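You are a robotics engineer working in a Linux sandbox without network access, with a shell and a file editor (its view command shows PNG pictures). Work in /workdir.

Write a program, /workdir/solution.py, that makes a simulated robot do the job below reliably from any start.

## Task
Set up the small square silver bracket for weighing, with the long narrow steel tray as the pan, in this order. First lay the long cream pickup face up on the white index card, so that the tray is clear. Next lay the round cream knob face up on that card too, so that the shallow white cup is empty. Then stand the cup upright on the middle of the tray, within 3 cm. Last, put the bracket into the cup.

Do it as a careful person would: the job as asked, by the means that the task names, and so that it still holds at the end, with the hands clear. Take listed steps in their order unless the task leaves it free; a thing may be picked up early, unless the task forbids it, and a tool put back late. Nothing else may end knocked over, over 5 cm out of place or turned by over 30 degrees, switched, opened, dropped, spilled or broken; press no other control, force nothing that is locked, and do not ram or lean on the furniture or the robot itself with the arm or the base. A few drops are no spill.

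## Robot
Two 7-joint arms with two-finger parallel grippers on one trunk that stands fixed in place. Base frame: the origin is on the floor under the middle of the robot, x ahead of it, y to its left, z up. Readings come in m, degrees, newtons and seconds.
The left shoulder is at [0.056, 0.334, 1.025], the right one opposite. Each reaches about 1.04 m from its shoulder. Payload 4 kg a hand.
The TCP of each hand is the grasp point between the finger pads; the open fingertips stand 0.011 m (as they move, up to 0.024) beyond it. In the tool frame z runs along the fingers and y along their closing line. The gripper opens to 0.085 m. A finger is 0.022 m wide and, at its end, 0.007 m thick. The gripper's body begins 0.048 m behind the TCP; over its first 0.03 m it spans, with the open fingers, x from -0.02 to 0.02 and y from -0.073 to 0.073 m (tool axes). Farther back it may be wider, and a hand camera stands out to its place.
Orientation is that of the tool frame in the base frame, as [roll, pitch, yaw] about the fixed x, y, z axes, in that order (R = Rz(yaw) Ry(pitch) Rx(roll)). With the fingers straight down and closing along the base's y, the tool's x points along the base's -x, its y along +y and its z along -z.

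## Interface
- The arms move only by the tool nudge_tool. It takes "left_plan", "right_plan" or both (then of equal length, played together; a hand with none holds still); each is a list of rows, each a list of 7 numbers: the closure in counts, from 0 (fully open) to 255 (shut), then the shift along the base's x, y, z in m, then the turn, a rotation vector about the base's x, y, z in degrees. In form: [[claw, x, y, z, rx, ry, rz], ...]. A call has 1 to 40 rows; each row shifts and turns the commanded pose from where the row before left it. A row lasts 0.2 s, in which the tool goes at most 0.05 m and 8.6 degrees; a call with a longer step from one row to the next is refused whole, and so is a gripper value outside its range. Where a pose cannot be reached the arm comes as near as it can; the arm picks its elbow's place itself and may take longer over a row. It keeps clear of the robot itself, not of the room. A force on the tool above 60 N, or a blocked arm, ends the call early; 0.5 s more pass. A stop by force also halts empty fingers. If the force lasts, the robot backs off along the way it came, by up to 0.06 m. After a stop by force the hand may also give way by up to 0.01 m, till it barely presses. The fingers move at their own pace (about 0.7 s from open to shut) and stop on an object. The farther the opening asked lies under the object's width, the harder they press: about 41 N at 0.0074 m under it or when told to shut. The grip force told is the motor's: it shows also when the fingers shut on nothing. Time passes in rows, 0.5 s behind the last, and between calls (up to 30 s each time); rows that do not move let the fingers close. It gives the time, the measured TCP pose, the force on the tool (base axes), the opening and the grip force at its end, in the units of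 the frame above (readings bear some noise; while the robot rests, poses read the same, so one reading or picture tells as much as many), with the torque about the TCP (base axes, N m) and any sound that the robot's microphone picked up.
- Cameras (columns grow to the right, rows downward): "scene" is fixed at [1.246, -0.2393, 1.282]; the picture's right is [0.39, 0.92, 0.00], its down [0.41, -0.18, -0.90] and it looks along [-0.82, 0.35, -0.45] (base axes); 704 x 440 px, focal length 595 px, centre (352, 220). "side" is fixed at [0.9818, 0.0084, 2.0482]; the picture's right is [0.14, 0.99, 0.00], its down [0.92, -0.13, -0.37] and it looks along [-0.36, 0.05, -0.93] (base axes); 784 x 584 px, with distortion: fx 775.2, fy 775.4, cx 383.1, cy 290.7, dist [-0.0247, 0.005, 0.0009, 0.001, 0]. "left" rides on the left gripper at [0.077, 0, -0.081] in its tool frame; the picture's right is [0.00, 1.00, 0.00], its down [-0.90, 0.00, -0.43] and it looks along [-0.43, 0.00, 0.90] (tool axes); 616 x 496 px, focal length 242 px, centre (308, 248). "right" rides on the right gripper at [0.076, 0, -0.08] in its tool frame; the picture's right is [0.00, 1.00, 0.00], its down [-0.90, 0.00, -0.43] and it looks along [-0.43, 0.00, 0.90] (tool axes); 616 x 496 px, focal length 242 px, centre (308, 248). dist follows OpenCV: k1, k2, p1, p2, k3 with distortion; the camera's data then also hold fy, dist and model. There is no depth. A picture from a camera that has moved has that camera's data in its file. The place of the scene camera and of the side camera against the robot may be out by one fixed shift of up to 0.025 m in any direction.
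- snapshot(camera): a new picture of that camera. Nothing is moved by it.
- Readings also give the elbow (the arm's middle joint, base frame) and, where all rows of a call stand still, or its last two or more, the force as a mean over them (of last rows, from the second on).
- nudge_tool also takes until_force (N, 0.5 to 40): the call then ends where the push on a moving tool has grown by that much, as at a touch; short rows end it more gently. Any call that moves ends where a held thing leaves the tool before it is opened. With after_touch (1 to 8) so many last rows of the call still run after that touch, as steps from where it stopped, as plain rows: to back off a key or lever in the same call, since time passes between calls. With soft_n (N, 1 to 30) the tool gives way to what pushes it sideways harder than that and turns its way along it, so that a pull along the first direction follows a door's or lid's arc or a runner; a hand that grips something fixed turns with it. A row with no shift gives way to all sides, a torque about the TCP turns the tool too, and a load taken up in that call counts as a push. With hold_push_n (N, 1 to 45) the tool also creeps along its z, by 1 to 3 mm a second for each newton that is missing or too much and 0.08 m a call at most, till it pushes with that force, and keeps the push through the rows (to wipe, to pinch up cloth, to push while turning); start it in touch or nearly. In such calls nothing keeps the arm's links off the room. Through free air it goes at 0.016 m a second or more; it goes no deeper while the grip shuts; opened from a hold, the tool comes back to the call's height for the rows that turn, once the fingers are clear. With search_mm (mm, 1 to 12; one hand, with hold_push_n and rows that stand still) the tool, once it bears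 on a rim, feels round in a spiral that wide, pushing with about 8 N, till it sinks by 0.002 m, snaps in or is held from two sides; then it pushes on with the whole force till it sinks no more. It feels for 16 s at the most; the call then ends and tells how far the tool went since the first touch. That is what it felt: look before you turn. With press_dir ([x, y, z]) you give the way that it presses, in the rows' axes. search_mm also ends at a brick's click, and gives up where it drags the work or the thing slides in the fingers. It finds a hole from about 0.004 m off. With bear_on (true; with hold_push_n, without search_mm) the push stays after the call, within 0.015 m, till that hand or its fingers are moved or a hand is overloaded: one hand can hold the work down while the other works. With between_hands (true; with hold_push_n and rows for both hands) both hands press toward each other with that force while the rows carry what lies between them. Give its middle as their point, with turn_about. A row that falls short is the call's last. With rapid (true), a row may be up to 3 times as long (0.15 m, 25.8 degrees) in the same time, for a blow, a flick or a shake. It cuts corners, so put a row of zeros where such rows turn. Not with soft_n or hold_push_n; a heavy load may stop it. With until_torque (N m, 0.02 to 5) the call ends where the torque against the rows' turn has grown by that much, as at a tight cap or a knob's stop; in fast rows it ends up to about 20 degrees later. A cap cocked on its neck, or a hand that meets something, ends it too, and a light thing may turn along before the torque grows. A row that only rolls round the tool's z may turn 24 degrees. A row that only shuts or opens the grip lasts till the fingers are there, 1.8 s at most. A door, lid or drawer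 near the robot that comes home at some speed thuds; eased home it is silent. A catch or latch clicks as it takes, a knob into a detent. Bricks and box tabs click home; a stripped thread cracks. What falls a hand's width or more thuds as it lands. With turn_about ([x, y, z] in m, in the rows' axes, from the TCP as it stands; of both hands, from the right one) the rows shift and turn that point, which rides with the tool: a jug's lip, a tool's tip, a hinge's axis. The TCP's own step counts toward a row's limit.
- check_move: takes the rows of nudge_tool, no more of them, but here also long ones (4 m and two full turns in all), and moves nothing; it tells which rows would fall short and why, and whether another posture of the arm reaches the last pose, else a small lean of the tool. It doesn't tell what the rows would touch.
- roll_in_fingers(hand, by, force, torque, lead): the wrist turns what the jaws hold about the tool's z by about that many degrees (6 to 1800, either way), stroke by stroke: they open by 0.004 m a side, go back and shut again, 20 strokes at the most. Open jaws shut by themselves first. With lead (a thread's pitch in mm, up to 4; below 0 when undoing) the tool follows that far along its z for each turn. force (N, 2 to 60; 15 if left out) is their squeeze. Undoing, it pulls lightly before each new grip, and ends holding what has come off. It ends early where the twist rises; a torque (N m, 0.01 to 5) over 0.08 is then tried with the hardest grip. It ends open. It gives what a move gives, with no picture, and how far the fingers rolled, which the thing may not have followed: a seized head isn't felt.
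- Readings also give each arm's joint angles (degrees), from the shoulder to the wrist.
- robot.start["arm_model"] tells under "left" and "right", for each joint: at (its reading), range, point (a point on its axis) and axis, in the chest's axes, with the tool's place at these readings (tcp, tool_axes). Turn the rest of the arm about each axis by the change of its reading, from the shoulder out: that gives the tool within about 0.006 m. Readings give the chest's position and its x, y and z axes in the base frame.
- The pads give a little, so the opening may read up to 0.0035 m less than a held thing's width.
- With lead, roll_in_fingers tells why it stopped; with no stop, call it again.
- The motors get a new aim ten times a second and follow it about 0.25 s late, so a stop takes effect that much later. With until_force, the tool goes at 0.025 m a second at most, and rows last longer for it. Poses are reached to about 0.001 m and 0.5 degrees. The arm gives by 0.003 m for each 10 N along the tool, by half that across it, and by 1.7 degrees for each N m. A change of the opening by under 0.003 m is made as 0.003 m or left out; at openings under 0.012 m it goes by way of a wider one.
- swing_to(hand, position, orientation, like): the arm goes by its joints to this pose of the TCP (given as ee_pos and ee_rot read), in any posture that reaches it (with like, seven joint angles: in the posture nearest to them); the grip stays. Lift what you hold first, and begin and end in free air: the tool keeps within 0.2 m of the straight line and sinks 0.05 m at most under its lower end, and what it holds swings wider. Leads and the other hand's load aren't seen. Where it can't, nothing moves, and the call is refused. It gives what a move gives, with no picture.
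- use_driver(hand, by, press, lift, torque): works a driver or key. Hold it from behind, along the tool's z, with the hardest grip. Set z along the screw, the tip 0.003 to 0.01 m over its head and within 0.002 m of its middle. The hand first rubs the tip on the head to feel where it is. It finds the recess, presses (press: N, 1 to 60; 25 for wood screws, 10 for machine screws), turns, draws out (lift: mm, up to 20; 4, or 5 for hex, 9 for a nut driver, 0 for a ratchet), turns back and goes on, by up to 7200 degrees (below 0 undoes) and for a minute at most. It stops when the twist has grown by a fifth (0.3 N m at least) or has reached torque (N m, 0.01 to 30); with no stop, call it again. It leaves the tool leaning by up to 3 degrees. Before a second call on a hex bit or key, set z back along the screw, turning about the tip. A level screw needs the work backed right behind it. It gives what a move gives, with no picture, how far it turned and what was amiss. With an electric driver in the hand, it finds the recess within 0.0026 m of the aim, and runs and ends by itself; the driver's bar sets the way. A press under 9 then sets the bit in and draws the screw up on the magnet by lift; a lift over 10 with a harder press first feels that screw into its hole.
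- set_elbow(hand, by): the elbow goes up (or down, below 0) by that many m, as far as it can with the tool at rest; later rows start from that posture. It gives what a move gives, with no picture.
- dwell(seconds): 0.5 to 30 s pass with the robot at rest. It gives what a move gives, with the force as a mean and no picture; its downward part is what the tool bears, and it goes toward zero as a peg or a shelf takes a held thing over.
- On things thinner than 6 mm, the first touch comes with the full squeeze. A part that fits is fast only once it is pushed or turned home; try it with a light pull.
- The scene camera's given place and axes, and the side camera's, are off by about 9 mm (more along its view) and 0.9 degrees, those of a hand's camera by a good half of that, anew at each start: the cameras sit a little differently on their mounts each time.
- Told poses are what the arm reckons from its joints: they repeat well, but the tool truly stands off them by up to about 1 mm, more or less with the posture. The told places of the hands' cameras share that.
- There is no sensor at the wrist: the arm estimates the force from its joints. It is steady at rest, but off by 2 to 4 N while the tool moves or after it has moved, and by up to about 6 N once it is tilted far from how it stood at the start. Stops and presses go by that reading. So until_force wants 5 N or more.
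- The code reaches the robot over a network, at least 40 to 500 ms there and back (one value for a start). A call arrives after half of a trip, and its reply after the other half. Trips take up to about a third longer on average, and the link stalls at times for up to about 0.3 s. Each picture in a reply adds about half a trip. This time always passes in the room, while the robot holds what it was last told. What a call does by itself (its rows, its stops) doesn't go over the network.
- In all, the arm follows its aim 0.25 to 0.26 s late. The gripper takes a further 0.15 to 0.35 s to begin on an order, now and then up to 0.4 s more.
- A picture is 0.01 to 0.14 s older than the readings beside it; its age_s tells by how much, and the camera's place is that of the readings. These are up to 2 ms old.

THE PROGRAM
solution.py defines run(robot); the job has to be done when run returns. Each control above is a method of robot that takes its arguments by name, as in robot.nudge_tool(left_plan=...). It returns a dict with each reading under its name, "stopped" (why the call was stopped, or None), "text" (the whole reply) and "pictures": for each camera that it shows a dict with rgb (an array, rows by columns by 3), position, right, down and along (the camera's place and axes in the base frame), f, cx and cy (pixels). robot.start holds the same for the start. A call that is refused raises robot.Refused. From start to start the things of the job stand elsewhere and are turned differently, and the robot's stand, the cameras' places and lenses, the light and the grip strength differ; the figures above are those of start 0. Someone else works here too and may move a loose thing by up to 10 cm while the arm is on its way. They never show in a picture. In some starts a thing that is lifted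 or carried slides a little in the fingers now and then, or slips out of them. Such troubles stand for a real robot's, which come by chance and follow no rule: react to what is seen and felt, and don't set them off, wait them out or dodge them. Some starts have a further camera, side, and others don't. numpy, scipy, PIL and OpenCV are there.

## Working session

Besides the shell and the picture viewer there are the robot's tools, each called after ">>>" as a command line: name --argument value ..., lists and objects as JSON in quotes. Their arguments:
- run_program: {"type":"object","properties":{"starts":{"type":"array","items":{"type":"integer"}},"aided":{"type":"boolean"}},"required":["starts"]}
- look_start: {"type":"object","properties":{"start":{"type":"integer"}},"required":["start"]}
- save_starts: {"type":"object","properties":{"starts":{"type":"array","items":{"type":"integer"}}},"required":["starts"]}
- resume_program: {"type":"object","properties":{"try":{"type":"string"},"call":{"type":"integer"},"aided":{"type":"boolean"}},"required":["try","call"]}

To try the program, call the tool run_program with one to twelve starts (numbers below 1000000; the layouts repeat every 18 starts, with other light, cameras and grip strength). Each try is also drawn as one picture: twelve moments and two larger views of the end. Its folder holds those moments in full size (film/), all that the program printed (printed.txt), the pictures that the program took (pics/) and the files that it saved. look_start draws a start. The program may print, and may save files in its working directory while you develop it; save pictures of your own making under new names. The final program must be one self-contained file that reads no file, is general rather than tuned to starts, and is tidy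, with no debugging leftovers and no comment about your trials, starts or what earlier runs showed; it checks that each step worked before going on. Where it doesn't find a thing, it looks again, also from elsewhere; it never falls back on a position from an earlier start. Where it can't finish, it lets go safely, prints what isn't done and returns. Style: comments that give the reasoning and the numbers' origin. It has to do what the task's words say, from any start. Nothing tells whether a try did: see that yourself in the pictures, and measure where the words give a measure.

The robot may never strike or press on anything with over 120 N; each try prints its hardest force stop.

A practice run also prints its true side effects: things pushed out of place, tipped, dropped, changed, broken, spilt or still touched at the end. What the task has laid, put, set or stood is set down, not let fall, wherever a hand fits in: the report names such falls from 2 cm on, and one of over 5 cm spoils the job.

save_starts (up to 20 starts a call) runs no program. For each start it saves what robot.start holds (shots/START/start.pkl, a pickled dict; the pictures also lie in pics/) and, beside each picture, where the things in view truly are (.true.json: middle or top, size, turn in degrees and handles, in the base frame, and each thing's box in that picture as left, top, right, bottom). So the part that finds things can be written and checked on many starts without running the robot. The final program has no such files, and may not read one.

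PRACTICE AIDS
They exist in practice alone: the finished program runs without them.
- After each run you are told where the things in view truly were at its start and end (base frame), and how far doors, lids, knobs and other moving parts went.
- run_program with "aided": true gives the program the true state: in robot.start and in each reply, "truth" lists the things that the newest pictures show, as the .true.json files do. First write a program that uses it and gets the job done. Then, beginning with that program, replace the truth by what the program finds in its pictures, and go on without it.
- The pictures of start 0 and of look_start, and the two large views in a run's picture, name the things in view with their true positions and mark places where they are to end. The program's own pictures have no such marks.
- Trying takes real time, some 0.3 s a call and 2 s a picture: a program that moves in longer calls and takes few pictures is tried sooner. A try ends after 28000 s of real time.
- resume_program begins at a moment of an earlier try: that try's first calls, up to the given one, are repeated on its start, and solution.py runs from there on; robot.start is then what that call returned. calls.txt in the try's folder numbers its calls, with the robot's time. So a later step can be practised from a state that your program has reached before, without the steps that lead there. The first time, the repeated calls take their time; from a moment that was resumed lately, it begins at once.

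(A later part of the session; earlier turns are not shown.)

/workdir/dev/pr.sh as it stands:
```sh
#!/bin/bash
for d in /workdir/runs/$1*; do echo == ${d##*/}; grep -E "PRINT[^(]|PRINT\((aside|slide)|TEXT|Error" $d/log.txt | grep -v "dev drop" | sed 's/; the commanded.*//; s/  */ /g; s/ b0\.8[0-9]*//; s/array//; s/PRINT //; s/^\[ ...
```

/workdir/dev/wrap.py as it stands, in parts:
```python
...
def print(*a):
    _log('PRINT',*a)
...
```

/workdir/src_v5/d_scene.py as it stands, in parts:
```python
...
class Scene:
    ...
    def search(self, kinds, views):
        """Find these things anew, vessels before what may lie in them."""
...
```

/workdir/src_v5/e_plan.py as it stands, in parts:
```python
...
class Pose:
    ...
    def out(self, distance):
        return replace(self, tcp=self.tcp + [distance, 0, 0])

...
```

>>> run_program --starts '[0,1,2,3,4,5,6,7,8,9,10,11]' --aided true

```text
start 0: the program ran to its end; ended at 479 s after 254 calls; force stops 0; side effects: none; picture: runs/044_start0/film.png
truly, at the start (base frame, m): cream spare pickup middle [0.662, 0.049, 0.811], turned -67.0 degrees; white index card middle [0.655, -0.19, 0.8], turned -90.0 degrees; control knob middle [0.675, 0.33, 0.81], turned -90.0 degrees; white parts cup middle [0.675, 0.33, 0.815], turned -90.0 degrees; steel iron tray top [0.655, 0.08, 0.804], turned -90.0 degrees; jack bracket middle [0.732, 0.106, 0.802], turned -177.0 degrees; steel iron tray middle [0.655, 0.08, 0.806], turned -90.0 degrees
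truly, at the end (base frame, m): cream spare pickup middle [0.669, -0.181, 0.808], turned -90.0 degrees; white index card middle [0.655, -0.189, 0.8], turned -90.0 degrees; control knob middle [0.637, -0.188, 0.806], turned -110.0 degrees; white parts cup middle [0.653, 0.084, 0.827], turned -85.0 degrees; steel iron tray top [0.655, 0.08, 0.804], turned -90.0 degrees; jack bracket middle [0.651, 0.084, 0.818], turned -113.0 degrees
truly, parts that move: third tuning peg turns from 0 (shut) to 360 (open) degrees: 0 at the start, 0 to 0 on the way, 0 at the end; third string post turns from 0 (shut) to 360 (open) degrees: 0 at the start, 0 to 0 on the way, 0 at the end; second tuning peg turns from 0 (shut) to 360 (open) degrees: 0 at the start, 0 to 0 on the way, 0 at the end; second string post turns from 0 (shut) to 360 (open) degrees: 0 at the start, 0 to 0 on the way, 0 at the end; first tuning peg turns from 0 (shut) to 360 (open) degrees: 0 at the start, 0 to 0 on the way, 0 at the end; first string post turns from 0 (shut) to 360 (open) degrees: 0 at the start, 0 to 0 on the way, 0 at the end; fourth string post turns from 0 (shut) to 360 (open) degrees: -0 at the start, -0 to -0 on the way, -0 at the end; fifth string post turns from 0 (shut) to 360 (open) degrees: -0 at the start, -0 to -0 on the way, -0 at the end

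start 1: the program ran to its end; ended at 1118 s after 518 calls; force stops 0; side effects: none; picture: runs/044_start1/film.png
truly, at the start (base frame, m): cream spare pickup middle [0.656, 0.128, 0.811], turned 91.0 degrees; white index card middle [0.655, -0.24, 0.8], turned -90.0 degrees; control knob middle [0.675, 0.28, 0.81], turned -90.0 degrees; white parts cup middle [0.675, 0.28, 0.815], turned -90.0 degrees; steel iron tray top [0.655, 0.03, 0.804], turned -90.0 degrees; jack bracket middle [0.764, 0.069, 0.802], turned -128.0 degrees; steel iron tray middle [0.655, 0.03, 0.806], turned -90.0 degrees; nine volt battery middle [0.755, -0.222, 0.808], turned -90.0 degrees
truly, at the end (base frame, m): cream spare pickup middle [0.669, -0.232, 0.808], turned 90.0 degrees; white index card middle [0.655, -0.24, 0.8], turned -90.0 degrees; control knob middle [0.635, -0.253, 0.806], turned 117.0 degrees; white parts cup middle [0.654, 0.032, 0.827], turned -56.0 degrees; steel iron tray top [0.655, 0.03, 0.804], turned -90.0 degrees; jack bracket middle [0.653, 0.031, 0.818], turned -58.0 degrees; nine volt battery middle [0.755, -0.222, 0.808], turned -90.0 degrees
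truly, parts that move: third tuning peg turns from 0 (shut) to 360 (open) degrees: 0 at the start, 0 to 0 on the way, 0 at the end; second tuning peg turns from 0 (shut) to 360 (open) degrees: 0 at the start, 0 to 0 on the way, 0 at the end; third string post turns from 0 (shut) to 360 (open) degrees: 0 at the start, 0 to 0 on the way, 0 at the end; second string post turns from 0 (shut) to 360 (open) degrees: 0 at the start, 0 to 0 on the way, 0 at the end; first tuning peg turns from 0 (shut) to 360 (open) degrees: 0 at the start, 0 to 0 on the way, 0 at the end; sixth string post turns from 0 (shut) to 360 (open) degrees: -0 at the start, -0 to -0 on the way, -0 at the end; sixth tuning peg turns from 0 (shut) to 360 (open) degrees: -0 at the start, -0 to -0 on the way, -0 at the end; ink pad lid turns from 0 (shut) to 115 (open) degrees: -0 at the start, -0 to -0 on the way, -0 at the end

start 2: the program ran to its end; ended at 660 s after 331 calls; force stops 0; side effects: none; picture: runs/044_start2/film.png
truly, at the start (base frame, m): cream spare pickup middle [0.655, -0.1, 0.811], turned -90.0 degrees; white index card middle [0.655, -0.29, 0.8], turned -90.0 degrees; control knob middle [0.675, 0.23, 0.81], turned -90.0 degrees; white parts cup middle [0.675, 0.23, 0.815], turned -90.0 degrees; steel iron tray top [0.655, -0.02, 0.804], turned -90.0 degrees; jack bracket middle [0.76, -0.197, 0.802], turned -7.0 degrees; nine volt battery middle [0.755, -0.272, 0.808], turned -90.0 degrees; steel iron tray middle [0.655, -0.02, 0.806], turned -90.0 degrees
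truly, at the end (base frame, m): cream spare pickup middle [0.669, -0.282, 0.808], turned -90.0 degrees; white index card middle [0.655, -0.291, 0.8], turned -90.0 degrees; control knob middle [0.637, -0.251, 0.806], turned -12.0 degrees; white parts cup middle [0.654, -0.015, 0.827], turned -80.0 degrees; steel iron tray top [0.655, -0.02, 0.804], turned -90.0 degrees; jack bracket middle [0.652, -0.015, 0.818], turned -61.0 degrees; nine volt battery middle [0.755, -0.272, 0.808], turned -90.0 degrees
truly, parts that move: third tuning peg turns from 0 (shut) to 360 (open) degrees: 0 at the start, 0 to 0 on the way, 0 at the end; second tuning peg turns from 0 (shut) to 360 (open) degrees: 0 at the start, 0 to 0 on the way, 0 at the end; first tuning peg turns from 0 (shut) to 360 (open) degrees: 0 at the start, 0 to 0 on the way, 0 at the end; third string post turns from 0 (shut) to 360 (open) degrees: 0 at the start, 0 to 0 on the way, 0 at the end; second string post turns from 0 (shut) to 360 (open) degrees: 0 at the start, 0 to 0 on the way, 0 at the end; first string post turns from 0 (shut) to 360 (open) degrees: 0 at the start, 0 to 0 on the way, 0 at the end; ink pad lid turns from 0 (shut) to 115 (open) degrees: -0 at the start, -0 to -0 on the way, -0 at the end; fourth string post turns from 0 (shut) to 360 (open) degrees: -0 at the start, -0 to -0 on the way, -0 at the end

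start 3: the program ran to its end; ended at 541 s after 275 calls; force stops 0; side effects: none; picture: runs/044_start3/film.png
truly, at the start (base frame, m): cream spare pickup middle [0.558, 0.066, 0.811], turned -108.0 degrees; white index card middle [0.555, -0.24, 0.8], turned -90.0 degrees; control knob middle [0.575, 0.28, 0.81], turned -90.0 degrees; white parts cup middle [0.575, 0.28, 0.815], turned -90.0 degrees; steel iron tray top [0.555, 0.03, 0.804], turned -90.0 degrees; jack bracket middle [0.676, -0.15, 0.802], turned 79.0 degrees; steel iron tray middle [0.555, 0.03, 0.806], turned -90.0 degrees; nine volt battery middle [0.655, -0.222, 0.808], turned -90.0 degrees
truly, at the end (base frame, m): cream spare pickup middle [0.567, -0.233, 0.808], turned -91.0 degrees; white index card middle [0.555, -0.24, 0.8], turned -90.0 degrees; control knob middle [0.536, -0.204, 0.806], turned -99.0 degrees; white parts cup middle [0.554, 0.026, 0.827], turned -83.0 degrees; steel iron tray top [0.555, 0.03, 0.804], turned -90.0 degrees; jack bracket middle [0.575, 0.021, 0.818], turned -70.0 degrees; nine volt battery middle [0.655, -0.222, 0.808], turned -90.0 degrees; ink pad lid middle [0.785, -0.565, 0.814], turned to -0.0 degrees (shut 0.0, open 115.0); black ink pad middle [0.787, -0.565, 0.806], turned -90.0 degrees
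truly, parts that move: third tuning peg turns from 0 (shut) to 360 (open) degrees: 0 at the start, 0 to 0 on the way, 0 at the end; second tuning peg turns from 0 (shut) to 360 (open) degrees: 0 at the start, 0 to 0 on the way, 0 at the end; first tuning peg turns from 0 (shut) to 360 (open) degrees: 0 at the start, 0 to 0 on the way, 0 at the end; third string post turns from 0 (shut) to 360 (open) degrees: 0 at the start, 0 to 0 on the way, 0 at the end; second string post turns from 0 (shut) to 360 (open) degrees: 0 at the start, 0 to 0 on the way, 0 at the end; first string post turns from 0 (shut) to 360 (open) degrees: 0 at the start, 0 to 0 on the way, 0 at the end; sixth string post turns from 0 (shut) to 360 (open) degrees: -0 at the start, -0 to -0 on the way, -0 at the end; fifth string post turns from 0 (shut) to 360 (open) degrees: -0 at the start, -0 to -0 on the way, -0 at the end

start 4: the program ran to its end; ended at 612 s after 313 calls; force stops 0; side effects: none; picture: runs/044_start4/film.png
truly, at the start (base frame, m): cream spare pickup middle [0.605, 0.067, 0.811], turned 117.0 degrees; white index card middle [0.605, -0.19, 0.8], turned -90.0 degrees; control knob middle [0.625, 0.33, 0.81], turned -90.0 degrees; white parts cup middle [0.625, 0.33, 0.815], turned -90.0 degrees; steel iron tray top [0.605, 0.08, 0.804], turned -90.0 degrees; jack bracket middle [0.65, -0.29, 0.802], turned -114.0 degrees; steel iron tray middle [0.605, 0.08, 0.806], turned -90.0 degrees; nine volt battery middle [0.705, -0.172, 0.808], turned -90.0 degrees
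truly, at the end (base frame, m): cream spare pickup middle [0.592, -0.185, 0.808], turned 90.0 degrees; white index card middle [0.605, -0.19, 0.8], turned -90.0 degrees; control knob middle [0.624, -0.19, 0.806], turned -105.0 degrees; white parts cup middle [0.605, 0.079, 0.827], turned -72.0 degrees; steel iron tray top [0.605, 0.08, 0.804], turned -90.0 degrees; jack bracket middle [0.603, 0.077, 0.818], turned -143.0 degrees; nine volt battery middle [0.705, -0.172, 0.808], turned -90.0 degrees; rubber stamp middle [0.85, -0.41, 0.839], turned -90.0 degrees
truly, parts that move: third tuning peg turns from 0 (shut) to 360 (open) degrees: 0 at the start, 0 to 0 on the way, 0 at the end; second tuning peg turns from 0 (shut) to 360 (open) degrees: 0 at the start, 0 to 0 on the way, 0 at the end; first tuning peg turns from 0 (shut) to 360 (open) degrees: 0 at the start, 0 to 0 on the way, 0 at the end; third string post turns from 0 (shut) to 360 (open) degrees: 0 at the start, 0 to 0 on the way, 0 at the end; second string post turns from 0 (shut) to 360 (open) degrees: 0 at the start, 0 to 0 on the way, 0 at the end; ink pad lid turns from 0 (shut) to 115 (open) degrees: -0 at the start, -0 to -0 on the way, -0 at the end; first string post turns from 0 (shut) to 360 (open) degrees: 0 at the start, 0 to 0 on the way, 0 at the end; sixth string post turns from 0 (shut) to 360 (open) degrees: -0 at the start, -0 to -0 on the way, -0 at the end

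start 5: the program ran to its end; ended at 551 s after 254 calls; force stops 0; side effects: none; picture: runs/044_start5/film.png
truly, at the start (base frame, m): cream spare pickup middle [0.697, 0.094, 0.811], turned -73.0 degrees; white index card middle [0.705, -0.14, 0.8], turned -90.0 degrees; control knob middle [0.725, 0.38, 0.81], turned -90.0 degrees; white parts cup middle [0.725, 0.38, 0.815], turned -90.0 degrees; steel iron tray top [0.705, 0.13, 0.804], turned -90.0 degrees; jack bracket middle [0.739, -0.244, 0.802], turned -35.0 degrees; steel iron tray middle [0.705, 0.13, 0.806], turned -90.0 degrees; nine volt battery middle [0.805, -0.122, 0.808], turned -90.0 degrees
truly, at the end (base frame, m): cream spare pickup middle [0.693, -0.131, 0.808], turned -80.0 degrees; white index card middle [0.705, -0.14, 0.8], turned -90.0 degrees; control knob middle [0.726, -0.106, 0.806], turned -78.0 degrees; white parts cup middle [0.705, 0.133, 0.827], turned -82.0 degrees; steel iron tray top [0.705, 0.13, 0.804], turned -90.0 degrees; jack bracket middle [0.705, 0.132, 0.818], turned -54.0 degrees
truly, parts that move: ink pad lid turns from 0 (shut) to 115 (open) degrees: -0 at the start, -0 to -0 on the way, -0 at the end; third tuning peg turns from 0 (shut) to 360 (open) degrees: 0 at the start, 0 to 0 on the way, 0 at the end; second tuning peg turns from 0 (shut) to 360 (open) degrees: 0 at the start, 0 to 0 on the way, 0 at the end; first tuning peg turns from 0 (shut) to 360 (open) degrees: 0 at the start, 0 to 0 on the way, 0 at the end; fourth tuning peg turns from 0 (shut) to 360 (open) degrees: -0 at the start, -0 to -0 on the way, -0 at the end; fifth tuning peg turns from 0 (shut) to 360 (open) degrees: -0 at the start, -0 to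 -0 on the way, -0 at the end; sixth tuning peg turns from 0 (shut) to 360 (open) degrees: -0 at the start, -0 to -0 on the way, -0 at the end; third string post turns from 0 (shut) to 360 (open) degrees: 0 at the start, 0 to 0 on the way, 0 at the end

start 6: the program ran to its end; ended at 540 s after 262 calls; force stops 0; side effects: spare pickup tipped; picture: runs/044_start6/film.png
truly, at the start (base frame, m): cream spare pickup middle [0.649, 0.132, 0.811], turned 87.0 degrees; white index card middle [0.655, -0.24, 0.8], turned -90.0 degrees; control knob middle [0.675, 0.28, 0.81], turned -90.0 degrees; white parts cup middle [0.675, 0.28, 0.815], turned -90.0 degrees; steel iron tray top [0.655, 0.03, 0.804], turned -90.0 degrees; jack bracket middle [0.723, -0.275, 0.802], turned 116.0 degrees; steel iron tray middle [0.655, 0.03, 0.806], turned -90.0 degrees; nine volt battery middle [0.755, -0.222, 0.808], turned -90.0 degrees
truly, at the end (base frame, m): cream spare pickup middle [0.636, -0.206, 0.81], turned 92.0 degrees; white index card middle [0.656, -0.24, 0.8], turned -90.0 degrees; control knob middle [0.675, 0.28, 0.81], turned -90.0 degrees; white parts cup middle [0.675, 0.28, 0.815], turned -90.0 degrees; steel iron tray top [0.655, 0.03, 0.804], turned -90.0 degrees; jack bracket middle [0.723, -0.275, 0.802], turned 116.0 degrees; nine volt battery middle [0.755, -0.222, 0.808], turned -90.0 degrees
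truly, parts that move: third tuning peg turns from 0 (shut) to 360 (open) degrees: 0 at the start, 0 to 0 on the way, 0 at the end; second tuning peg turns from 0 (shut) to 360 (open) degrees: 0 at the start, 0 to 0 on the way, 0 at the end; second string post turns from 0 (shut) to 360 (open) degrees: 0 at the start, 0 to 0 on the way, 0 at the end; first tuning peg turns from 0 (shut) to 360 (open) degrees: 0 at the start, 0 to 0 on the way, 0 at the end; third string post turns from 0 (shut) to 360 (open) degrees: 0 at the start, 0 to 0 on the way, 0 at the end; sixth string post turns from 0 (shut) to 360 (open) degrees: -0 at the start, -0 to -0 on the way, -0 at the end; fourth string post turns from 0 (shut) to 360 (open) degrees: -0 at the start, -0 to -0 on the way, -0 at the end; fifth string post turns from 0 (shut) to 360 (open) degrees: -0 at the start, -0 to -0 on the way, -0 at the end

start 7: the program ran to its end; ended at 458 s after 229 calls; force stops 0; side effects: none; picture: runs/044_start7/film.png
truly, at the start (base frame, m): cream spare pickup middle [0.655, 0.084, 0.811], turned 93.0 degrees; white index card middle [0.655, -0.19, 0.8], turned -90.0 degrees; control knob middle [0.675, 0.33, 0.81], turned -90.0 degrees; white parts cup middle [0.675, 0.33, 0.815], turned -90.0 degrees; steel iron tray top [0.655, 0.08, 0.804], turned -90.0 degrees; jack bracket middle [0.802, -0.131, 0.802], turned 77.0 degrees; steel iron tray middle [0.655, 0.08, 0.806], turned -90.0 degrees; nine volt battery middle [0.755, -0.172, 0.808], turned -90.0 degrees
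truly, at the end (base frame, m): cream spare pickup middle [0.669, -0.182, 0.808], turned 90.0 degrees; white index card middle [0.655, -0.19, 0.8], turned -90.0 degrees; control knob middle [0.637, -0.191, 0.806], turned -72.0 degrees; white parts cup middle [0.653, 0.077, 0.827], turned -78.0 degrees; steel iron tray top [0.653, 0.08, 0.804], turned -90.0 degrees; jack bracket middle [0.652, 0.074, 0.818], turned 125.0 degrees
truly, parts that move: third tuning peg turns from 0 (shut) to 360 (open) degrees: 0 at the start, 0 to 0 on the way, 0 at the end; second tuning peg turns from 0 (shut) to 360 (open) degrees: 0 at the start, 0 to 0 on the way, 0 at the end; first tuning peg turns from 0 (shut) to 360 (open) degrees: 0 at the start, 0 to 0 on the way, 0 at the end; ink pad lid turns from 0 (shut) to 115 (open) degrees: -0 at the start, -0 to -0 on the way, -0 at the end; third string post turns from 0 (shut) to 360 (open) degrees: 0 at the start, 0 to 0 on the way, 0 at the end; second string post turns from 0 (shut) to 360 (open) degrees: 0 at the start, 0 to 0 on the way, 0 at the end; first string post turns from 0 (shut) to 360 (open) degrees: 0 at the start, 0 to 0 on the way, 0 at the end; fifth string post turns from 0 (shut) to 360 (open) degrees: -0 at the start, -0 to -0 on the way, -0 at the end

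start 8: the program ran to its end; ended at 580 s after 254 calls; force stops 0; side effects: none; picture: runs/044_start8/film.png
truly, at the start (base frame, m): cream spare pickup middle [0.755, 0.0, 0.811], turned -90.0 degrees; white index card middle [0.755, -0.19, 0.8], turned -90.0 degrees; control knob middle [0.775, 0.33, 0.81], turned -90.0 degrees; white parts cup middle [0.775, 0.33, 0.815], turned -90.0 degrees; steel iron tray top [0.755, 0.08, 0.804], turned -90.0 degrees; jack bracket middle [0.858, 0.135, 0.802], turned -42.0 degrees
truly, at the end (base frame, m): cream spare pickup middle [0.769, -0.199, 0.808], turned -90.0 degrees; white index card middle [0.755, -0.19, 0.8], turned -90.0 degrees; control knob middle [0.737, -0.19, 0.806], turned -112.0 degrees; white parts cup middle [0.758, 0.083, 0.827], turned -73.0 degrees; steel iron tray top [0.755, 0.08, 0.804], turned -90.0 degrees; jack bracket middle [0.753, 0.08, 0.818], turned -59.0 degrees
truly, parts that move: third tuning peg turns from 0 (shut) to 360 (open) degrees: 0 at the start, 0 to 0 on the way, 0 at the end; first tuning peg turns from 0 (shut) to 360 (open) degrees: 0 at the start, 0 to 0 on the way, 0 at the end; second tuning peg turns from 0 (shut) to 360 (open) degrees: 0 at the start, 0 to 0 on the way, 0 at the end; first string post turns from 0 (shut) to 360 (open) degrees: 0 at the start, 0 to 0 on the way, 0 at the end; second string post turns from 0 (shut) to 360 (open) degrees: 0 at the start, 0 to 0 on the way, 0 at the end; third string post turns from 0 (shut) to 360 (open) degrees: 0 at the start, 0 to 0 on the way, 0 at the end; fourth string post turns from 0 (shut) to 360 (open) degrees: -0 at the start, -0 to -0 on the way, -0 at the end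; fifth string post turns from 0 (shut) to 360 (open) degrees: -0 at the start, -0 to -0 on the way, -0 at the end

start 9: the program ran to its end; ended at 625 s after 273 calls; force stops 0; side effects: none; picture: runs/044_start9/film.png
truly, at the start (base frame, m): cream spare pickup middle [0.702, -0.056, 0.811], turned -115.0 degrees; white index card middle [0.705, -0.24, 0.8], turned -90.0 degrees; control knob middle [0.725, 0.28, 0.81], turned -90.0 degrees; white parts cup middle [0.725, 0.28, 0.815], turned -90.0 degrees; steel iron tray top [0.705, 0.03, 0.804], turned -90.0 degrees; jack bracket middle [0.789, -0.335, 0.802], turned -93.0 degrees; steel iron tray middle [0.705, 0.03, 0.806], turned -90.0 degrees
truly, at the end (base frame, m): cream spare pickup middle [0.719, -0.233, 0.808], turned -90.0 degrees; white index card middle [0.705, -0.24, 0.8], turned -90.0 degrees; control knob middle [0.686, -0.251, 0.806], turned 154.0 degrees; white parts cup middle [0.707, 0.034, 0.827], turned -66.0 degrees; steel iron tray top [0.705, 0.03, 0.804], turned -90.0 degrees; jack bracket middle [0.708, 0.019, 0.818], turned -62.0 degrees
truly, parts that move: third tuning peg turns from 0 (shut) to 360 (open) degrees: 0 at the start, 0 to 0 on the way, 0 at the end; second tuning peg turns from 0 (shut) to 360 (open) degrees: 0 at the start, 0 to 0 on the way, 0 at the end; first tuning peg turns from 0 (shut) to 360 (open) degrees: 0 at the start, 0 to 0 on the way, 0 at the end; ink pad lid turns from 0 (shut) to 115 (open) degrees: -0 at the start, -0 to -0 on the way, -0 at the end; third string post turns from 0 (shut) to 360 (open) degrees: 0 at the start, 0 to 0 on the way, 0 at the end; second string post turns from 0 (shut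) to 360 (open) degrees: 0 at the start, 0 to 0 on the way, 0 at the end; first string post turns from 0 (shut) to 360 (open) degrees: 0 at the start, 0 to 0 on the way, 0 at the end; fifth string post turns from 0 (shut) to 360 (open) degrees: -0 at the start, -0 to -0 on the way, -0 at the end

start 10: the program ran to its end; ended at 381 s after 214 calls; force stops 0; side effects: none; picture: runs/044_start10/film.png
truly, at the start (base frame, m): cream spare pickup middle [0.658, 0.064, 0.811], turned 61.0 degrees; white index card middle [0.655, -0.19, 0.8], turned -90.0 degrees; control knob middle [0.675, 0.33, 0.81], turned -90.0 degrees; white parts cup middle [0.675, 0.33, 0.815], turned -90.0 degrees; steel iron tray top [0.655, 0.08, 0.804], turned -90.0 degrees; jack bracket middle [0.779, 0.132, 0.802], turned 34.0 degrees; steel iron tray middle [0.655, 0.08, 0.806], turned -90.0 degrees; nine volt battery middle [0.755, -0.172, 0.808], turned -90.0 degrees
truly, at the end (base frame, m): cream spare pickup middle [0.669, -0.184, 0.808], turned 89.0 degrees; white index card middle [0.655, -0.19, 0.8], turned -90.0 degrees; control knob middle [0.637, -0.156, 0.806], turned -14.0 degrees; white parts cup middle [0.656, 0.087, 0.827], turned -85.0 degrees; steel iron tray top [0.655, 0.08, 0.804], turned -90.0 degrees; jack bracket middle [0.663, 0.09, 0.818], turned 65.0 degrees
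truly, parts that move: third tuning peg turns from 0 (shut) to 360 (open) degrees: 0 at the start, 0 to 0 on the way, 0 at the end; second tuning peg turns from 0 (shut) to 360 (open) degrees: 0 at the start, 0 to 0 on the way, 0 at the end; third string post turns from 0 (shut) to 360 (open) degrees: 0 at the start, 0 to 0 on the way, 0 at the end; second string post turns from 0 (shut) to 360 (open) degrees: 0 at the start, 0 to 0 on the way, 0 at the end; first tuning peg turns from 0 (shut) to 360 (open) degrees: 0 at the start, 0 to 0 on the way, 0 at the end; ink pad lid turns from 0 (shut) to 115 (open) degrees: -0 at the start, -0 to -0 on the way, -0 at the end; first string post turns from 0 (shut) to 360 (open) degrees: 0 at the start, 0 to 0 on the way, 0 at the end; sixth string post turns from 0 (shut) to 360 (open) degrees: -0 at the start, -0 to -0 on the way, -0 at the end

start 11: the program ran to its end; ended at 519 s after 228 calls; force stops 0; side effects: none; picture: runs/044_start11/film.png
truly, at the start (base frame, m): cream spare pickup middle [0.655, -0.05, 0.811], turned -90.0 degrees; white index card middle [0.655, -0.24, 0.8], turned -90.0 degrees; control knob middle [0.675, 0.28, 0.81], turned -90.0 degrees; white parts cup middle [0.675, 0.28, 0.815], turned -90.0 degrees; steel iron tray top [0.655, 0.03, 0.804], turned -90.0 degrees; jack bracket middle [0.815, -0.241, 0.802], turned -30.0 degrees; steel iron tray middle [0.655, 0.03, 0.806], turned -90.0 degrees; nine volt battery middle [0.755, -0.222, 0.808], turned -90.0 degrees
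truly, at the end (base frame, m): cream spare pickup middle [0.669, -0.234, 0.808], turned -90.0 degrees; white index card middle [0.655, -0.24, 0.8], turned -90.0 degrees; control knob middle [0.638, -0.204, 0.806], turned -65.0 degrees; white parts cup middle [0.654, 0.032, 0.827], turned -87.0 degrees; steel iron tray top [0.655, 0.03, 0.804], turned -90.0 degrees; jack bracket middle [0.652, 0.034, 0.818], turned -59.0 degrees; nine volt battery middle [0.755, -0.222, 0.808], turned -90.0 degrees
truly, parts that move: third tuning peg turns from 0 (shut) to 360 (open) degrees: 0 at the start, 0 to 0 on the way, 0 at the end; second tuning peg turns from 0 (shut) to 360 (open) degrees: 0 at the start, 0 to 0 on the way, 0 at the end; first tuning peg turns from 0 (shut) to 360 (open) degrees: 0 at the start, 0 to 0 on the way, 0 at the end; third string post turns from 0 (shut) to 360 (open) degrees: 0 at the start, 0 to 0 on the way, 0 at the end; second string post turns from 0 (shut) to 360 (open) degrees: 0 at the start, 0 to 0 on the way, 0 at the end; ink pad lid turns from 0 (shut) to 115 (open) degrees: -0 at the start, -0 to -0 on the way, -0 at the end; first string post turns from 0 (shut) to 360 (open) degrees: 0 at the start, 0 to 0 on the way, 0 at the end; sixth string post turns from 0 (shut) to 360 (open) degrees: -0 at the start, -0 to -0 on the way, -0 at the end
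```

```bash
cd /workdir; dev/pr.sh 044 20 | grep -v "(aside) knob"
```

```text
== 044_start0
[c45] DROP pickup row 9/19 h23 -> [0.656, -0.016, 0.811] tilt 0
[c91] DROP knob row 29/35 h19 -> [0.644, -0.051, 0.81] tilt 0
[c114] LA: the knob has been moved
[c147] PRINT(aside) bracket
[c161] DROP bracket row 9/15 h7 -> [0.746, 0.133, 0.802] tilt 0
[c192] DROP cup row 13/19 h24 -> [0.672, 0.302, 0.815] tilt 0
[c254] All four steps are done.
== 044_start1
[c44] DROP pickup row 23/26 h16 -> [0.662, -0.189, 0.808] tilt 0
[c90] DROP knob row 12/35 h27 -> [0.671, 0.225, 0.81] tilt 76
[c132] right left tipped knob lean 0 flip 0 h -63 15 [0.639 0.489] 26.1
[c136] LA: the fingers met something  knob
[c172] right left tipped knob lean 0 flip 0 h 118 15 [0.639 0.489] 27.7
[c176] LA: the fingers met something  knob
[c212] right right tipped knob lean 35 flip -55 h 28 -73 [ 0.639 -0.471] 28.3
[c217] LA: the fingers met something  knob
[c252] right left tipped knob lean 35 flip -55 h 30 -48 [0.639 0.459] 30.3
[c256] LA: the fingers met something  knob
[c292] right right tipped knob lean 35 flip -55 h 29 -73 [ 0.639 -0.471] 33.3
[c297] LA: the fingers met something  knob
[c332] right left tipped knob lean 10 flip 0 h 119 15 [0.639 0.489] 16.7
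[c343] LA: the knob is not upright 
== 044_start10
[c44] DROP pickup row 10/20 h25 -> [0.665, -0.031, 0.811] tilt 0
[c90] DROP knob row 11/35 h35 -> [0.673, 0.259, 0.81] tilt 76
[c124] right left tipped knob lean 0 flip 55 h -92 15 [0.639 0.489] 0.9
[c163] DROP cup row 18/19 h26 -> [0.656, 0.087, 0.827] tilt 0
[c195] DROP bracket row 13/14 h49 -> [0.663, 0.09, 0.818] tilt 0
[c214] All four steps are done.
== 044_start11
[c44] DROP pickup row 3/17 h24 -> [0.654, -0.051, 0.811] tilt 0
[c90] DROP knob row 2/35 h24 -> [0.675, 0.278, 0.81] tilt 0
[c134] DROP cup row 3/19 h18 -> [0.674, 0.285, 0.815] tilt 0
[c181] DROP bracket row 9/24 h27 -> [0.785, -0.194, 0.802] tilt 0
[c228] All four steps are done.
== 044_start2
[c37] LA: the pickup has been moved
[c68] DROP pickup row 5/18 h24 -> [0.665, -0.072, 0.811] tilt 0
[c113] DROP knob row 11/38 h31 -> [0.682, 0.175, 0.81] tilt 76
[c148] right left tipped knob lean 0 flip 0 h -68 15 [0.639 0.489] 13.8
[c159] LA: the knob is not upright 
[c197] right left tipped knob lean 0 flip 55 h 16 0 [0.669 0.339] 0.0
[c236] DROP cup row 3/19 h17 -> [0.675, 0.236, 0.815] tilt 0
[c283] DROP bracket row 8/16 h42 -> [0.721, -0.133, 0.802] tilt 0
[c330] All four steps are done.
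== 044_start3
[c44] DROP pickup row 2/23 h25 -> [0.557, 0.066, 0.811] tilt 0
[c90] DROP knob row 21/35 h21 -> [0.561, 0.069, 0.814] tilt 76
[c116] right right tipped knob lean 0 flip 0 h 12 -16 [ 0.639 -0.501] 13.0
[c128] LA: the knob is not upright 
[c166] right right tipped knob lean 0 flip 55 h 74 42 [0.639 0.189] 0.4
[c206] DROP cup row 3/19 h18 -> [0.575, 0.274, 0.815] tilt 0
[c253] DROP bracket row 15/16 h49 -> [0.575, 0.021, 0.818] tilt 180
[c275] All four steps are done.
== 044_start4
[c44] DROP pickup row 7/20 h25 -> [0.607, 0.052, 0.811] tilt 0
[c88] DROP knob row 22/35 h20 -> [0.624, 0.076, 0.81] tilt 0
[c134] DROP cup row 23/29 h27 -> [0.689, 0.123, 0.815] tilt 0
[c185] DROP bracket row 11/25 h19 -> [0.633, -0.161, 0.802] tilt 0
[c211] LA: the fingers met something  bracket
[c238] LA: the fingers met something  bracket
[c264] LA: the fingers met something  bracket
[c313] All four steps are done.
== 044_start5
[c45] DROP pickup row 9/19 h24 -> [0.697, 0.046, 0.811] tilt 0
[c69] LA: the pickup has been moved
[c113] DROP knob row 8/35 h38 -> [0.722, 0.38, 0.81] tilt 0
[c158] DROP cup row 10/19 h26 -> [0.719, 0.263, 0.827] tilt 0
[c205] DROP bracket row 9/25 h21 -> [0.73, -0.15, 0.802] tilt 0
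[c254] All four steps are done.
== 044_start6
[c44] DROP pickup row 6/27 h25 -> [0.648, 0.132, 0.811] tilt 0
[c71] LA: stopped in row 14 (right hand): the held thing left the tool
[c101] LA: stopped in row 5 (right hand): the held thing left the tool
[c131] LA: stopped in row 19 (right hand): the held thing left the tool
[c198] LA: the pickup has not been found
[c262] Not done: lay the pickup face up on the card; lay the knob face up on the card; stand the cup on the mi
== 044_start7
[c44] DROP pickup row 5/21 h25 -> [0.654, 0.084, 0.811] tilt 0
[c90] DROP knob row 27/36 h21 -> [0.647, -0.01, 0.81] tilt 0
[c135] DROP cup row 11/19 h26 -> [0.666, 0.192, 0.824] tilt 7
[c182] DROP bracket row 5/20 h17 -> [0.801, -0.132, 0.802] tilt 0
[c229] All four steps are done.
== 044_start8
[c44] DROP pickup row 7/18 h23 -> [0.758, -0.026, 0.811] tilt 0
[c68] LA: the pickup has been moved
[c115] DROP knob row 27/35 h20 -> [0.743, -0.008, 0.81] tilt 0
[c160] DROP cup row 11/19 h26 -> [0.766, 0.196, 0.824] tilt 7
[c207] DROP bracket row 2/14 h18 -> [0.858, 0.134, 0.802] tilt 0
[c254] All four steps are done.
== 044_start9
[c44] DROP pickup row 2/16 h24 -> [0.703, -0.057, 0.811] tilt 0
[c90] DROP knob row 19/35 h21 -> [0.716, 0.087, 0.814] tilt 76
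[c116] right left tipped knob lean 10 flip 0 h -27 6 [0.699 0.399] 13.5
[c127] LA: the knob is not upright 
[c163] right left tipped knob lean 0 flip 55 h 96 -47 [ 0.699 -0.351] 0.6
[c204] DROP cup row 11/20 h26 -> [0.716, 0.157, 0.827] tilt 0
[c251] DROP bracket row 25/26 h48 -> [0.708, 0.019, 0.818] tilt 0
[c273] All four steps are done.
```

```bash
cd /workdir && sed 's/  */ /g; s/ b0\.8[0-9]*//; s/array//; s/; the commanded.*//' runs/044_start6/log.txt | grep -E "PLAN|TRUE MOVE|grip|STOP|route" | sed -n 4,24p | cut -c1-150; echo; sed 's/  */ /g; s/ b0\.8[0-9]*//; s/array//' runs/044_start4/log.txt | awk '/DROP bracket/{p=1} p' | grep -E "PLAN|TRUE MOVE|grip|feel" | cut -c1-150 | head -12
```

```text
[137.0 c62] PLAN True ('right', 'pickup', 'lean', 20, 'toe', 0.0092, 'yaw', 0, 'gap', 0.008, 'h', 84, 90, ([ 0.6695, -0.2309]), 3.43)
[157.0 c70] grip 0.0176 28.9 [0.6486 0.1322 0.8393]
[157.0 c70] route 24 x 0.649 0.669 0.669 h 25 25 25 25 25 25 24 16
[160.3 c71] STOP: stopped in row 14 (right hand): the held thing left the tool
[195.7 c92] PLAN True ('right', 'pickup', 'lean', 5, 'toe', 0.0092, 'yaw', 0, 'gap', 0.008, 'h', 85, 90, ([ 0.669 , -0.2309]), 2.53)
[216.6 c100] grip 0.0176 36.0 [0.6508 0.0172 0.8386]
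[216.6 c100] route 17 x 0.651 0.669 0.669 h 25 25 25 24 24 12
[218.0 c101] STOP: stopped in row 5 (right hand): the held thing left the tool
[247.1 c122] PLAN True ('right', 'pickup', 'lean', 5, 'toe', 0.0092, 'yaw', 0, 'gap', 0.008, 'h', 86, 90, ([ 0.669 , -0.2305]), 2.53)
[268.3 c130] grip 0.0176 35.9 [0.65 0.0164 0.8379]
[268.3 c130] route 17 x 0.65 0.669 0.669 h 25 25 25 25 24 12
[272.7 c131] STOP: stopped in row 19 (right hand): the held thing left the tool

[404.0 c205] PLAN True ('right', 'bracket', 'lean', 15, 'toe', 0.0008, 'yaw', 90, 'gap', 0.008, 'h', -1, 37, ([0.6048, 0.0786]), 0.98)
[418.5 c211] feel True above goal 11.6 [-1.4, -1.0, 1.6]
[457.3 c231] PLAN True ('left', 'bracket', 'lean', 15, 'toe', 0.0008, 'yaw', 90, 'gap', 0.008, 'h', -1, -25, ([0.6049, 0.0783]), 3.13)
[477.0 c238] feel True above goal 12.4 [2.7, 0.8, 0.8]
[504.0 c258] PLAN True ('right', 'bracket', 'lean', 25, 'toe', 0.0008, 'yaw', 90, 'gap', 0.008, 'h', 0, 37, ([0.6049, 0.0785]), 5.8)
[518.9 c264] feel True above goal 10.7 [0.0, -1.1, -1.5]
[550.7 c284] PLAN True ('right', 'bracket', 'lean', 15, 'toe', 0.0008, 'yaw', 0, 'gap', 0.008, 'h', 89, 37, ([0.6047, 0.0781]), 6.45)
[566.9 c290] feel True above goal 9.4 [-1.4, 0.1, 1.5]
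[569.8 c292] grip 0.0208 31.7 [ 0.634 -0.1589 0.8269]
[574.3 c293] grip 0.0208 30.8 [0.606 0.0792 0.8754]
[579.5 c295] feel False above goal -0.5 [-2.1, -0.9, 2.6]
```

```bash
cd /workdir && python3 - <<'EOF'
import glob,re
from collections import Counter
tot=Counter(); 
for f in sorted(glob.glob('runs/0*/log.txt')):
    r=int(f[5:8])
    if r<12: continue
    plan=None; out=[]
    for l in open(f):
        m=re.search(r"PLAN \w+ \('(\w+)', '(\w+)', 'lean', (\d+), 'toe', ([\d.]+), 'yaw', (\d+)",l)
        if m: plan=m.groups()
        m=re.search(r'INHAND (\w+) \[(.*)\] tilt (\d+)',l)
        if m:
            d=[float(x) for x in m[2].split()]; tot[m[1]]+=1
            if d[2]<-2.5 or (int(m[3])>5 and int(m[3])<170): out.append(f"{m[1][:3]} toe{plan[3]} d{d} t{m[3]}")
        if 'STOP: stopped' in l and 'left the tool' in l: out.append(f"SLIP {plan[1][:3]} toe{plan[3]} l{plan[2]}")
    if out: print(f[5:-8],'; '.join(out)[:230])
print(tot)
EOF
```

```text
012_start15 cup toe0.011 d[0.1, -1.9, -5.8] t4
012_start18 cup toe0.011 d[-0.1, -2.0, -7.6] t5
012_start2 cup toe0.011 d[0.9, -2.3, -10.7] t5
012_start3 SLIP pic toe0.004 l15; kno toe0.003 d[1.1, -0.3, -2.6] t7; cup toe0.011 d[0.7, -1.5, -9.7] t5
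012_start4 cup toe0.011 d[0.3, -2.1, -6.5] t4
012_start8 cup toe0.011 d[0.5, -2.7, -6.4] t3
013_start10 cup toe0.011 d[-1.5, -3.7, -8.3] t5; cup toe0.011 d[-1.1, -3.3, -6.3] t4
013_start11 cup toe0.011 d[-0.2, -2.4, -6.7] t4
013_start12 cup toe0.011 d[-0.4, -3.1, -9.4] t4; cup toe0.011 d[-0.9, -2.7, -6.7] t4; cup toe0.011 d[-0.8, -2.9, -7.2] t4; cup toe0.011 d[-0.6, -3.5, -9.6] t5; cup toe0.011 d[0.1, -3.0, -7.9] t5; cup toe0.011 d[0.2, -3.0, -7.4] t5; cup toe0.0
013_start13 cup toe0.011 d[-1.2, -2.6, -7.4] t5
013_start14 cup toe0.011 d[0.2, -2.2, -7.5] t4
013_start16 pic toe0.0092 d[-0.5, 0.4, -4.7] t0; cup toe0.011 d[-0.6, -2.5, -8.1] t4
013_start21 pic toe0.004 d[-1.3, -0.8, -4.4] t0; cup toe0.011 d[0.8, -2.7, -13.5] t5; SLIP bra toe0.0011 l0; cup toe0.011 d[1.4, -2.6, -7.0] t5
013_start5 cup toe0.011 d[-0.9, -2.6, -5.3] t4; cup toe0.011 d[-0.8, -2.8, -6.5] t4
013_start6 cup toe0.011 d[0.4, -3.3, -6.9] t5; SLIP bra toe0.0011 l5; cup toe0.011 d[-0.4, -2.9, -13.3] t8
013_start7 kno toe0.003 d[-0.3, -0.5, -3.0] t12; cup toe0.011 d[0.0, -2.8, -5.5] t5
013_start9 kno toe0.003 d[0.8, 1.2, -2.8] t1; cup toe0.011 d[1.3, -2.0, -7.2] t4Traceback (most recent call last):
  File "<stdin>", line 15, in <module>
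TypeError: 'NoneType' object is not subscriptable
```

```bash
cd /workdir && python3 - <<'EOF'
import glob,re
from collections import Counter
tot=Counter(); 
for f in sorted(glob.glob('runs/0*/log.txt')):
    r=int(f[5:8])
    if r<20: continue
    plan='?????'; out=[]
    for l in open(f):
        m=re.search(r"PLAN \w+ \('(\w+)', '(\w+)', 'lean', (\d+), 'toe', ([\d.]+), 'yaw', (\d+)",l)
        if m: plan=m.groups()
        m=re.search(r'INHAND (\w+) \[(.*)\] tilt (\d+)',l)
        if m:
            d=[float(x) for x in m[2].split()]; tot[m[1]]+=1
            if d[2]<(-12 if m[1]=='cup' else -2.5): out.append(f"{m[1][:3]} toe{plan[3]} dz{d[2]} t{m[3]}")
        if 'STOP: stopped' in l and 'left the tool' in l: out.append(f"SLIP {plan[1][:3]} toe{plan[3]} l{plan[2]}")
    if out: print(f[5:-8],'; '.join(out)[:200])
print(tot)
EOF
```

```text
020_start2037 SLIP cup toe0.011 l0; cup toe0.011 dz-12.7 t5; bra toe0.0008 dz-32.3 t162; SLIP bra toe0.0008 l15
020_start2047 pic toe0.0092 dz-5.3 t3; SLIP kno toe0.003 l10
020_start21 pic toe0.004 dz-3.2 t1
020_start6 SLIP pic toe0.0092 l15
020_start777778 pic toe0.0092 dz-2.6 t0; kno toe0.003 dz-2.7 t18
022_start21 SLIP ? toe? l?
023_start21 SLIP bra toe0.0008 l15; SLIP bra toe0.0008 l15
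024_start21 SLIP ? toe? l?; SLIP ? toe? l?; SLIP ? toe? l?; SLIP ? toe? l?; SLIP ? toe? l?; SLIP ? toe? l?; SLIP ? toe? l?; SLIP ? toe? l?; SLIP ? toe? l?; SLIP ? toe? l?; SLIP ? toe? l?
026_start21 SLIP ? toe? l?; SLIP ? toe? l?; SLIP ? toe? l?
027_start3000 SLIP bra toe0.0008 l15
027_start3003 SLIP pic toe0.0092 l15; SLIP kno toe0.003 l15
027_start3005 SLIP pic toe0.005 l20
029_start4002 SLIP pic toe0.0092 l20
030_start4001 SLIP bra toe0.0008 l15; SLIP bra toe0.0008 l25; SLIP bra toe0.0008 l25; SLIP cup toe0.011 l15; SLIP bra toe0.0008 l35
031_start4001 SLIP bra toe0.0008 l25
034_start4001 SLIP bra toe0.0008 l25
035_start4001 SLIP bra toe0.0008 l25; SLIP bra toe0.0008 l20
036_start4002 SLIP pic toe0.0092 l20
037_start4002 pic toe0.0092 dz-9.0 t5
038_start4003 bra toe0.0008 dz-3.1 t2
044_start0 SLIP cup toe0.011 l0; cup toe0.011 dz-13.3 t4
044_start1 cup toe0.011 dz-12.4 t5
044_start3 pic toe0.004 dz-3.5 t0; cup toe0.011 dz-13.0 t5
044_start6 SLIP pic toe0.0092 l20; SLIP pic toe0.0092 l5; SLIP pic toe0.0092 l5
044_start7 cup toe0.011 dz-16.1 t8
044_start8 cup toe0.011 dz-12.6 t9
Counter({'pickup': 44, 'bracket': 38, 'cup': 35, 'knob': 31})
```

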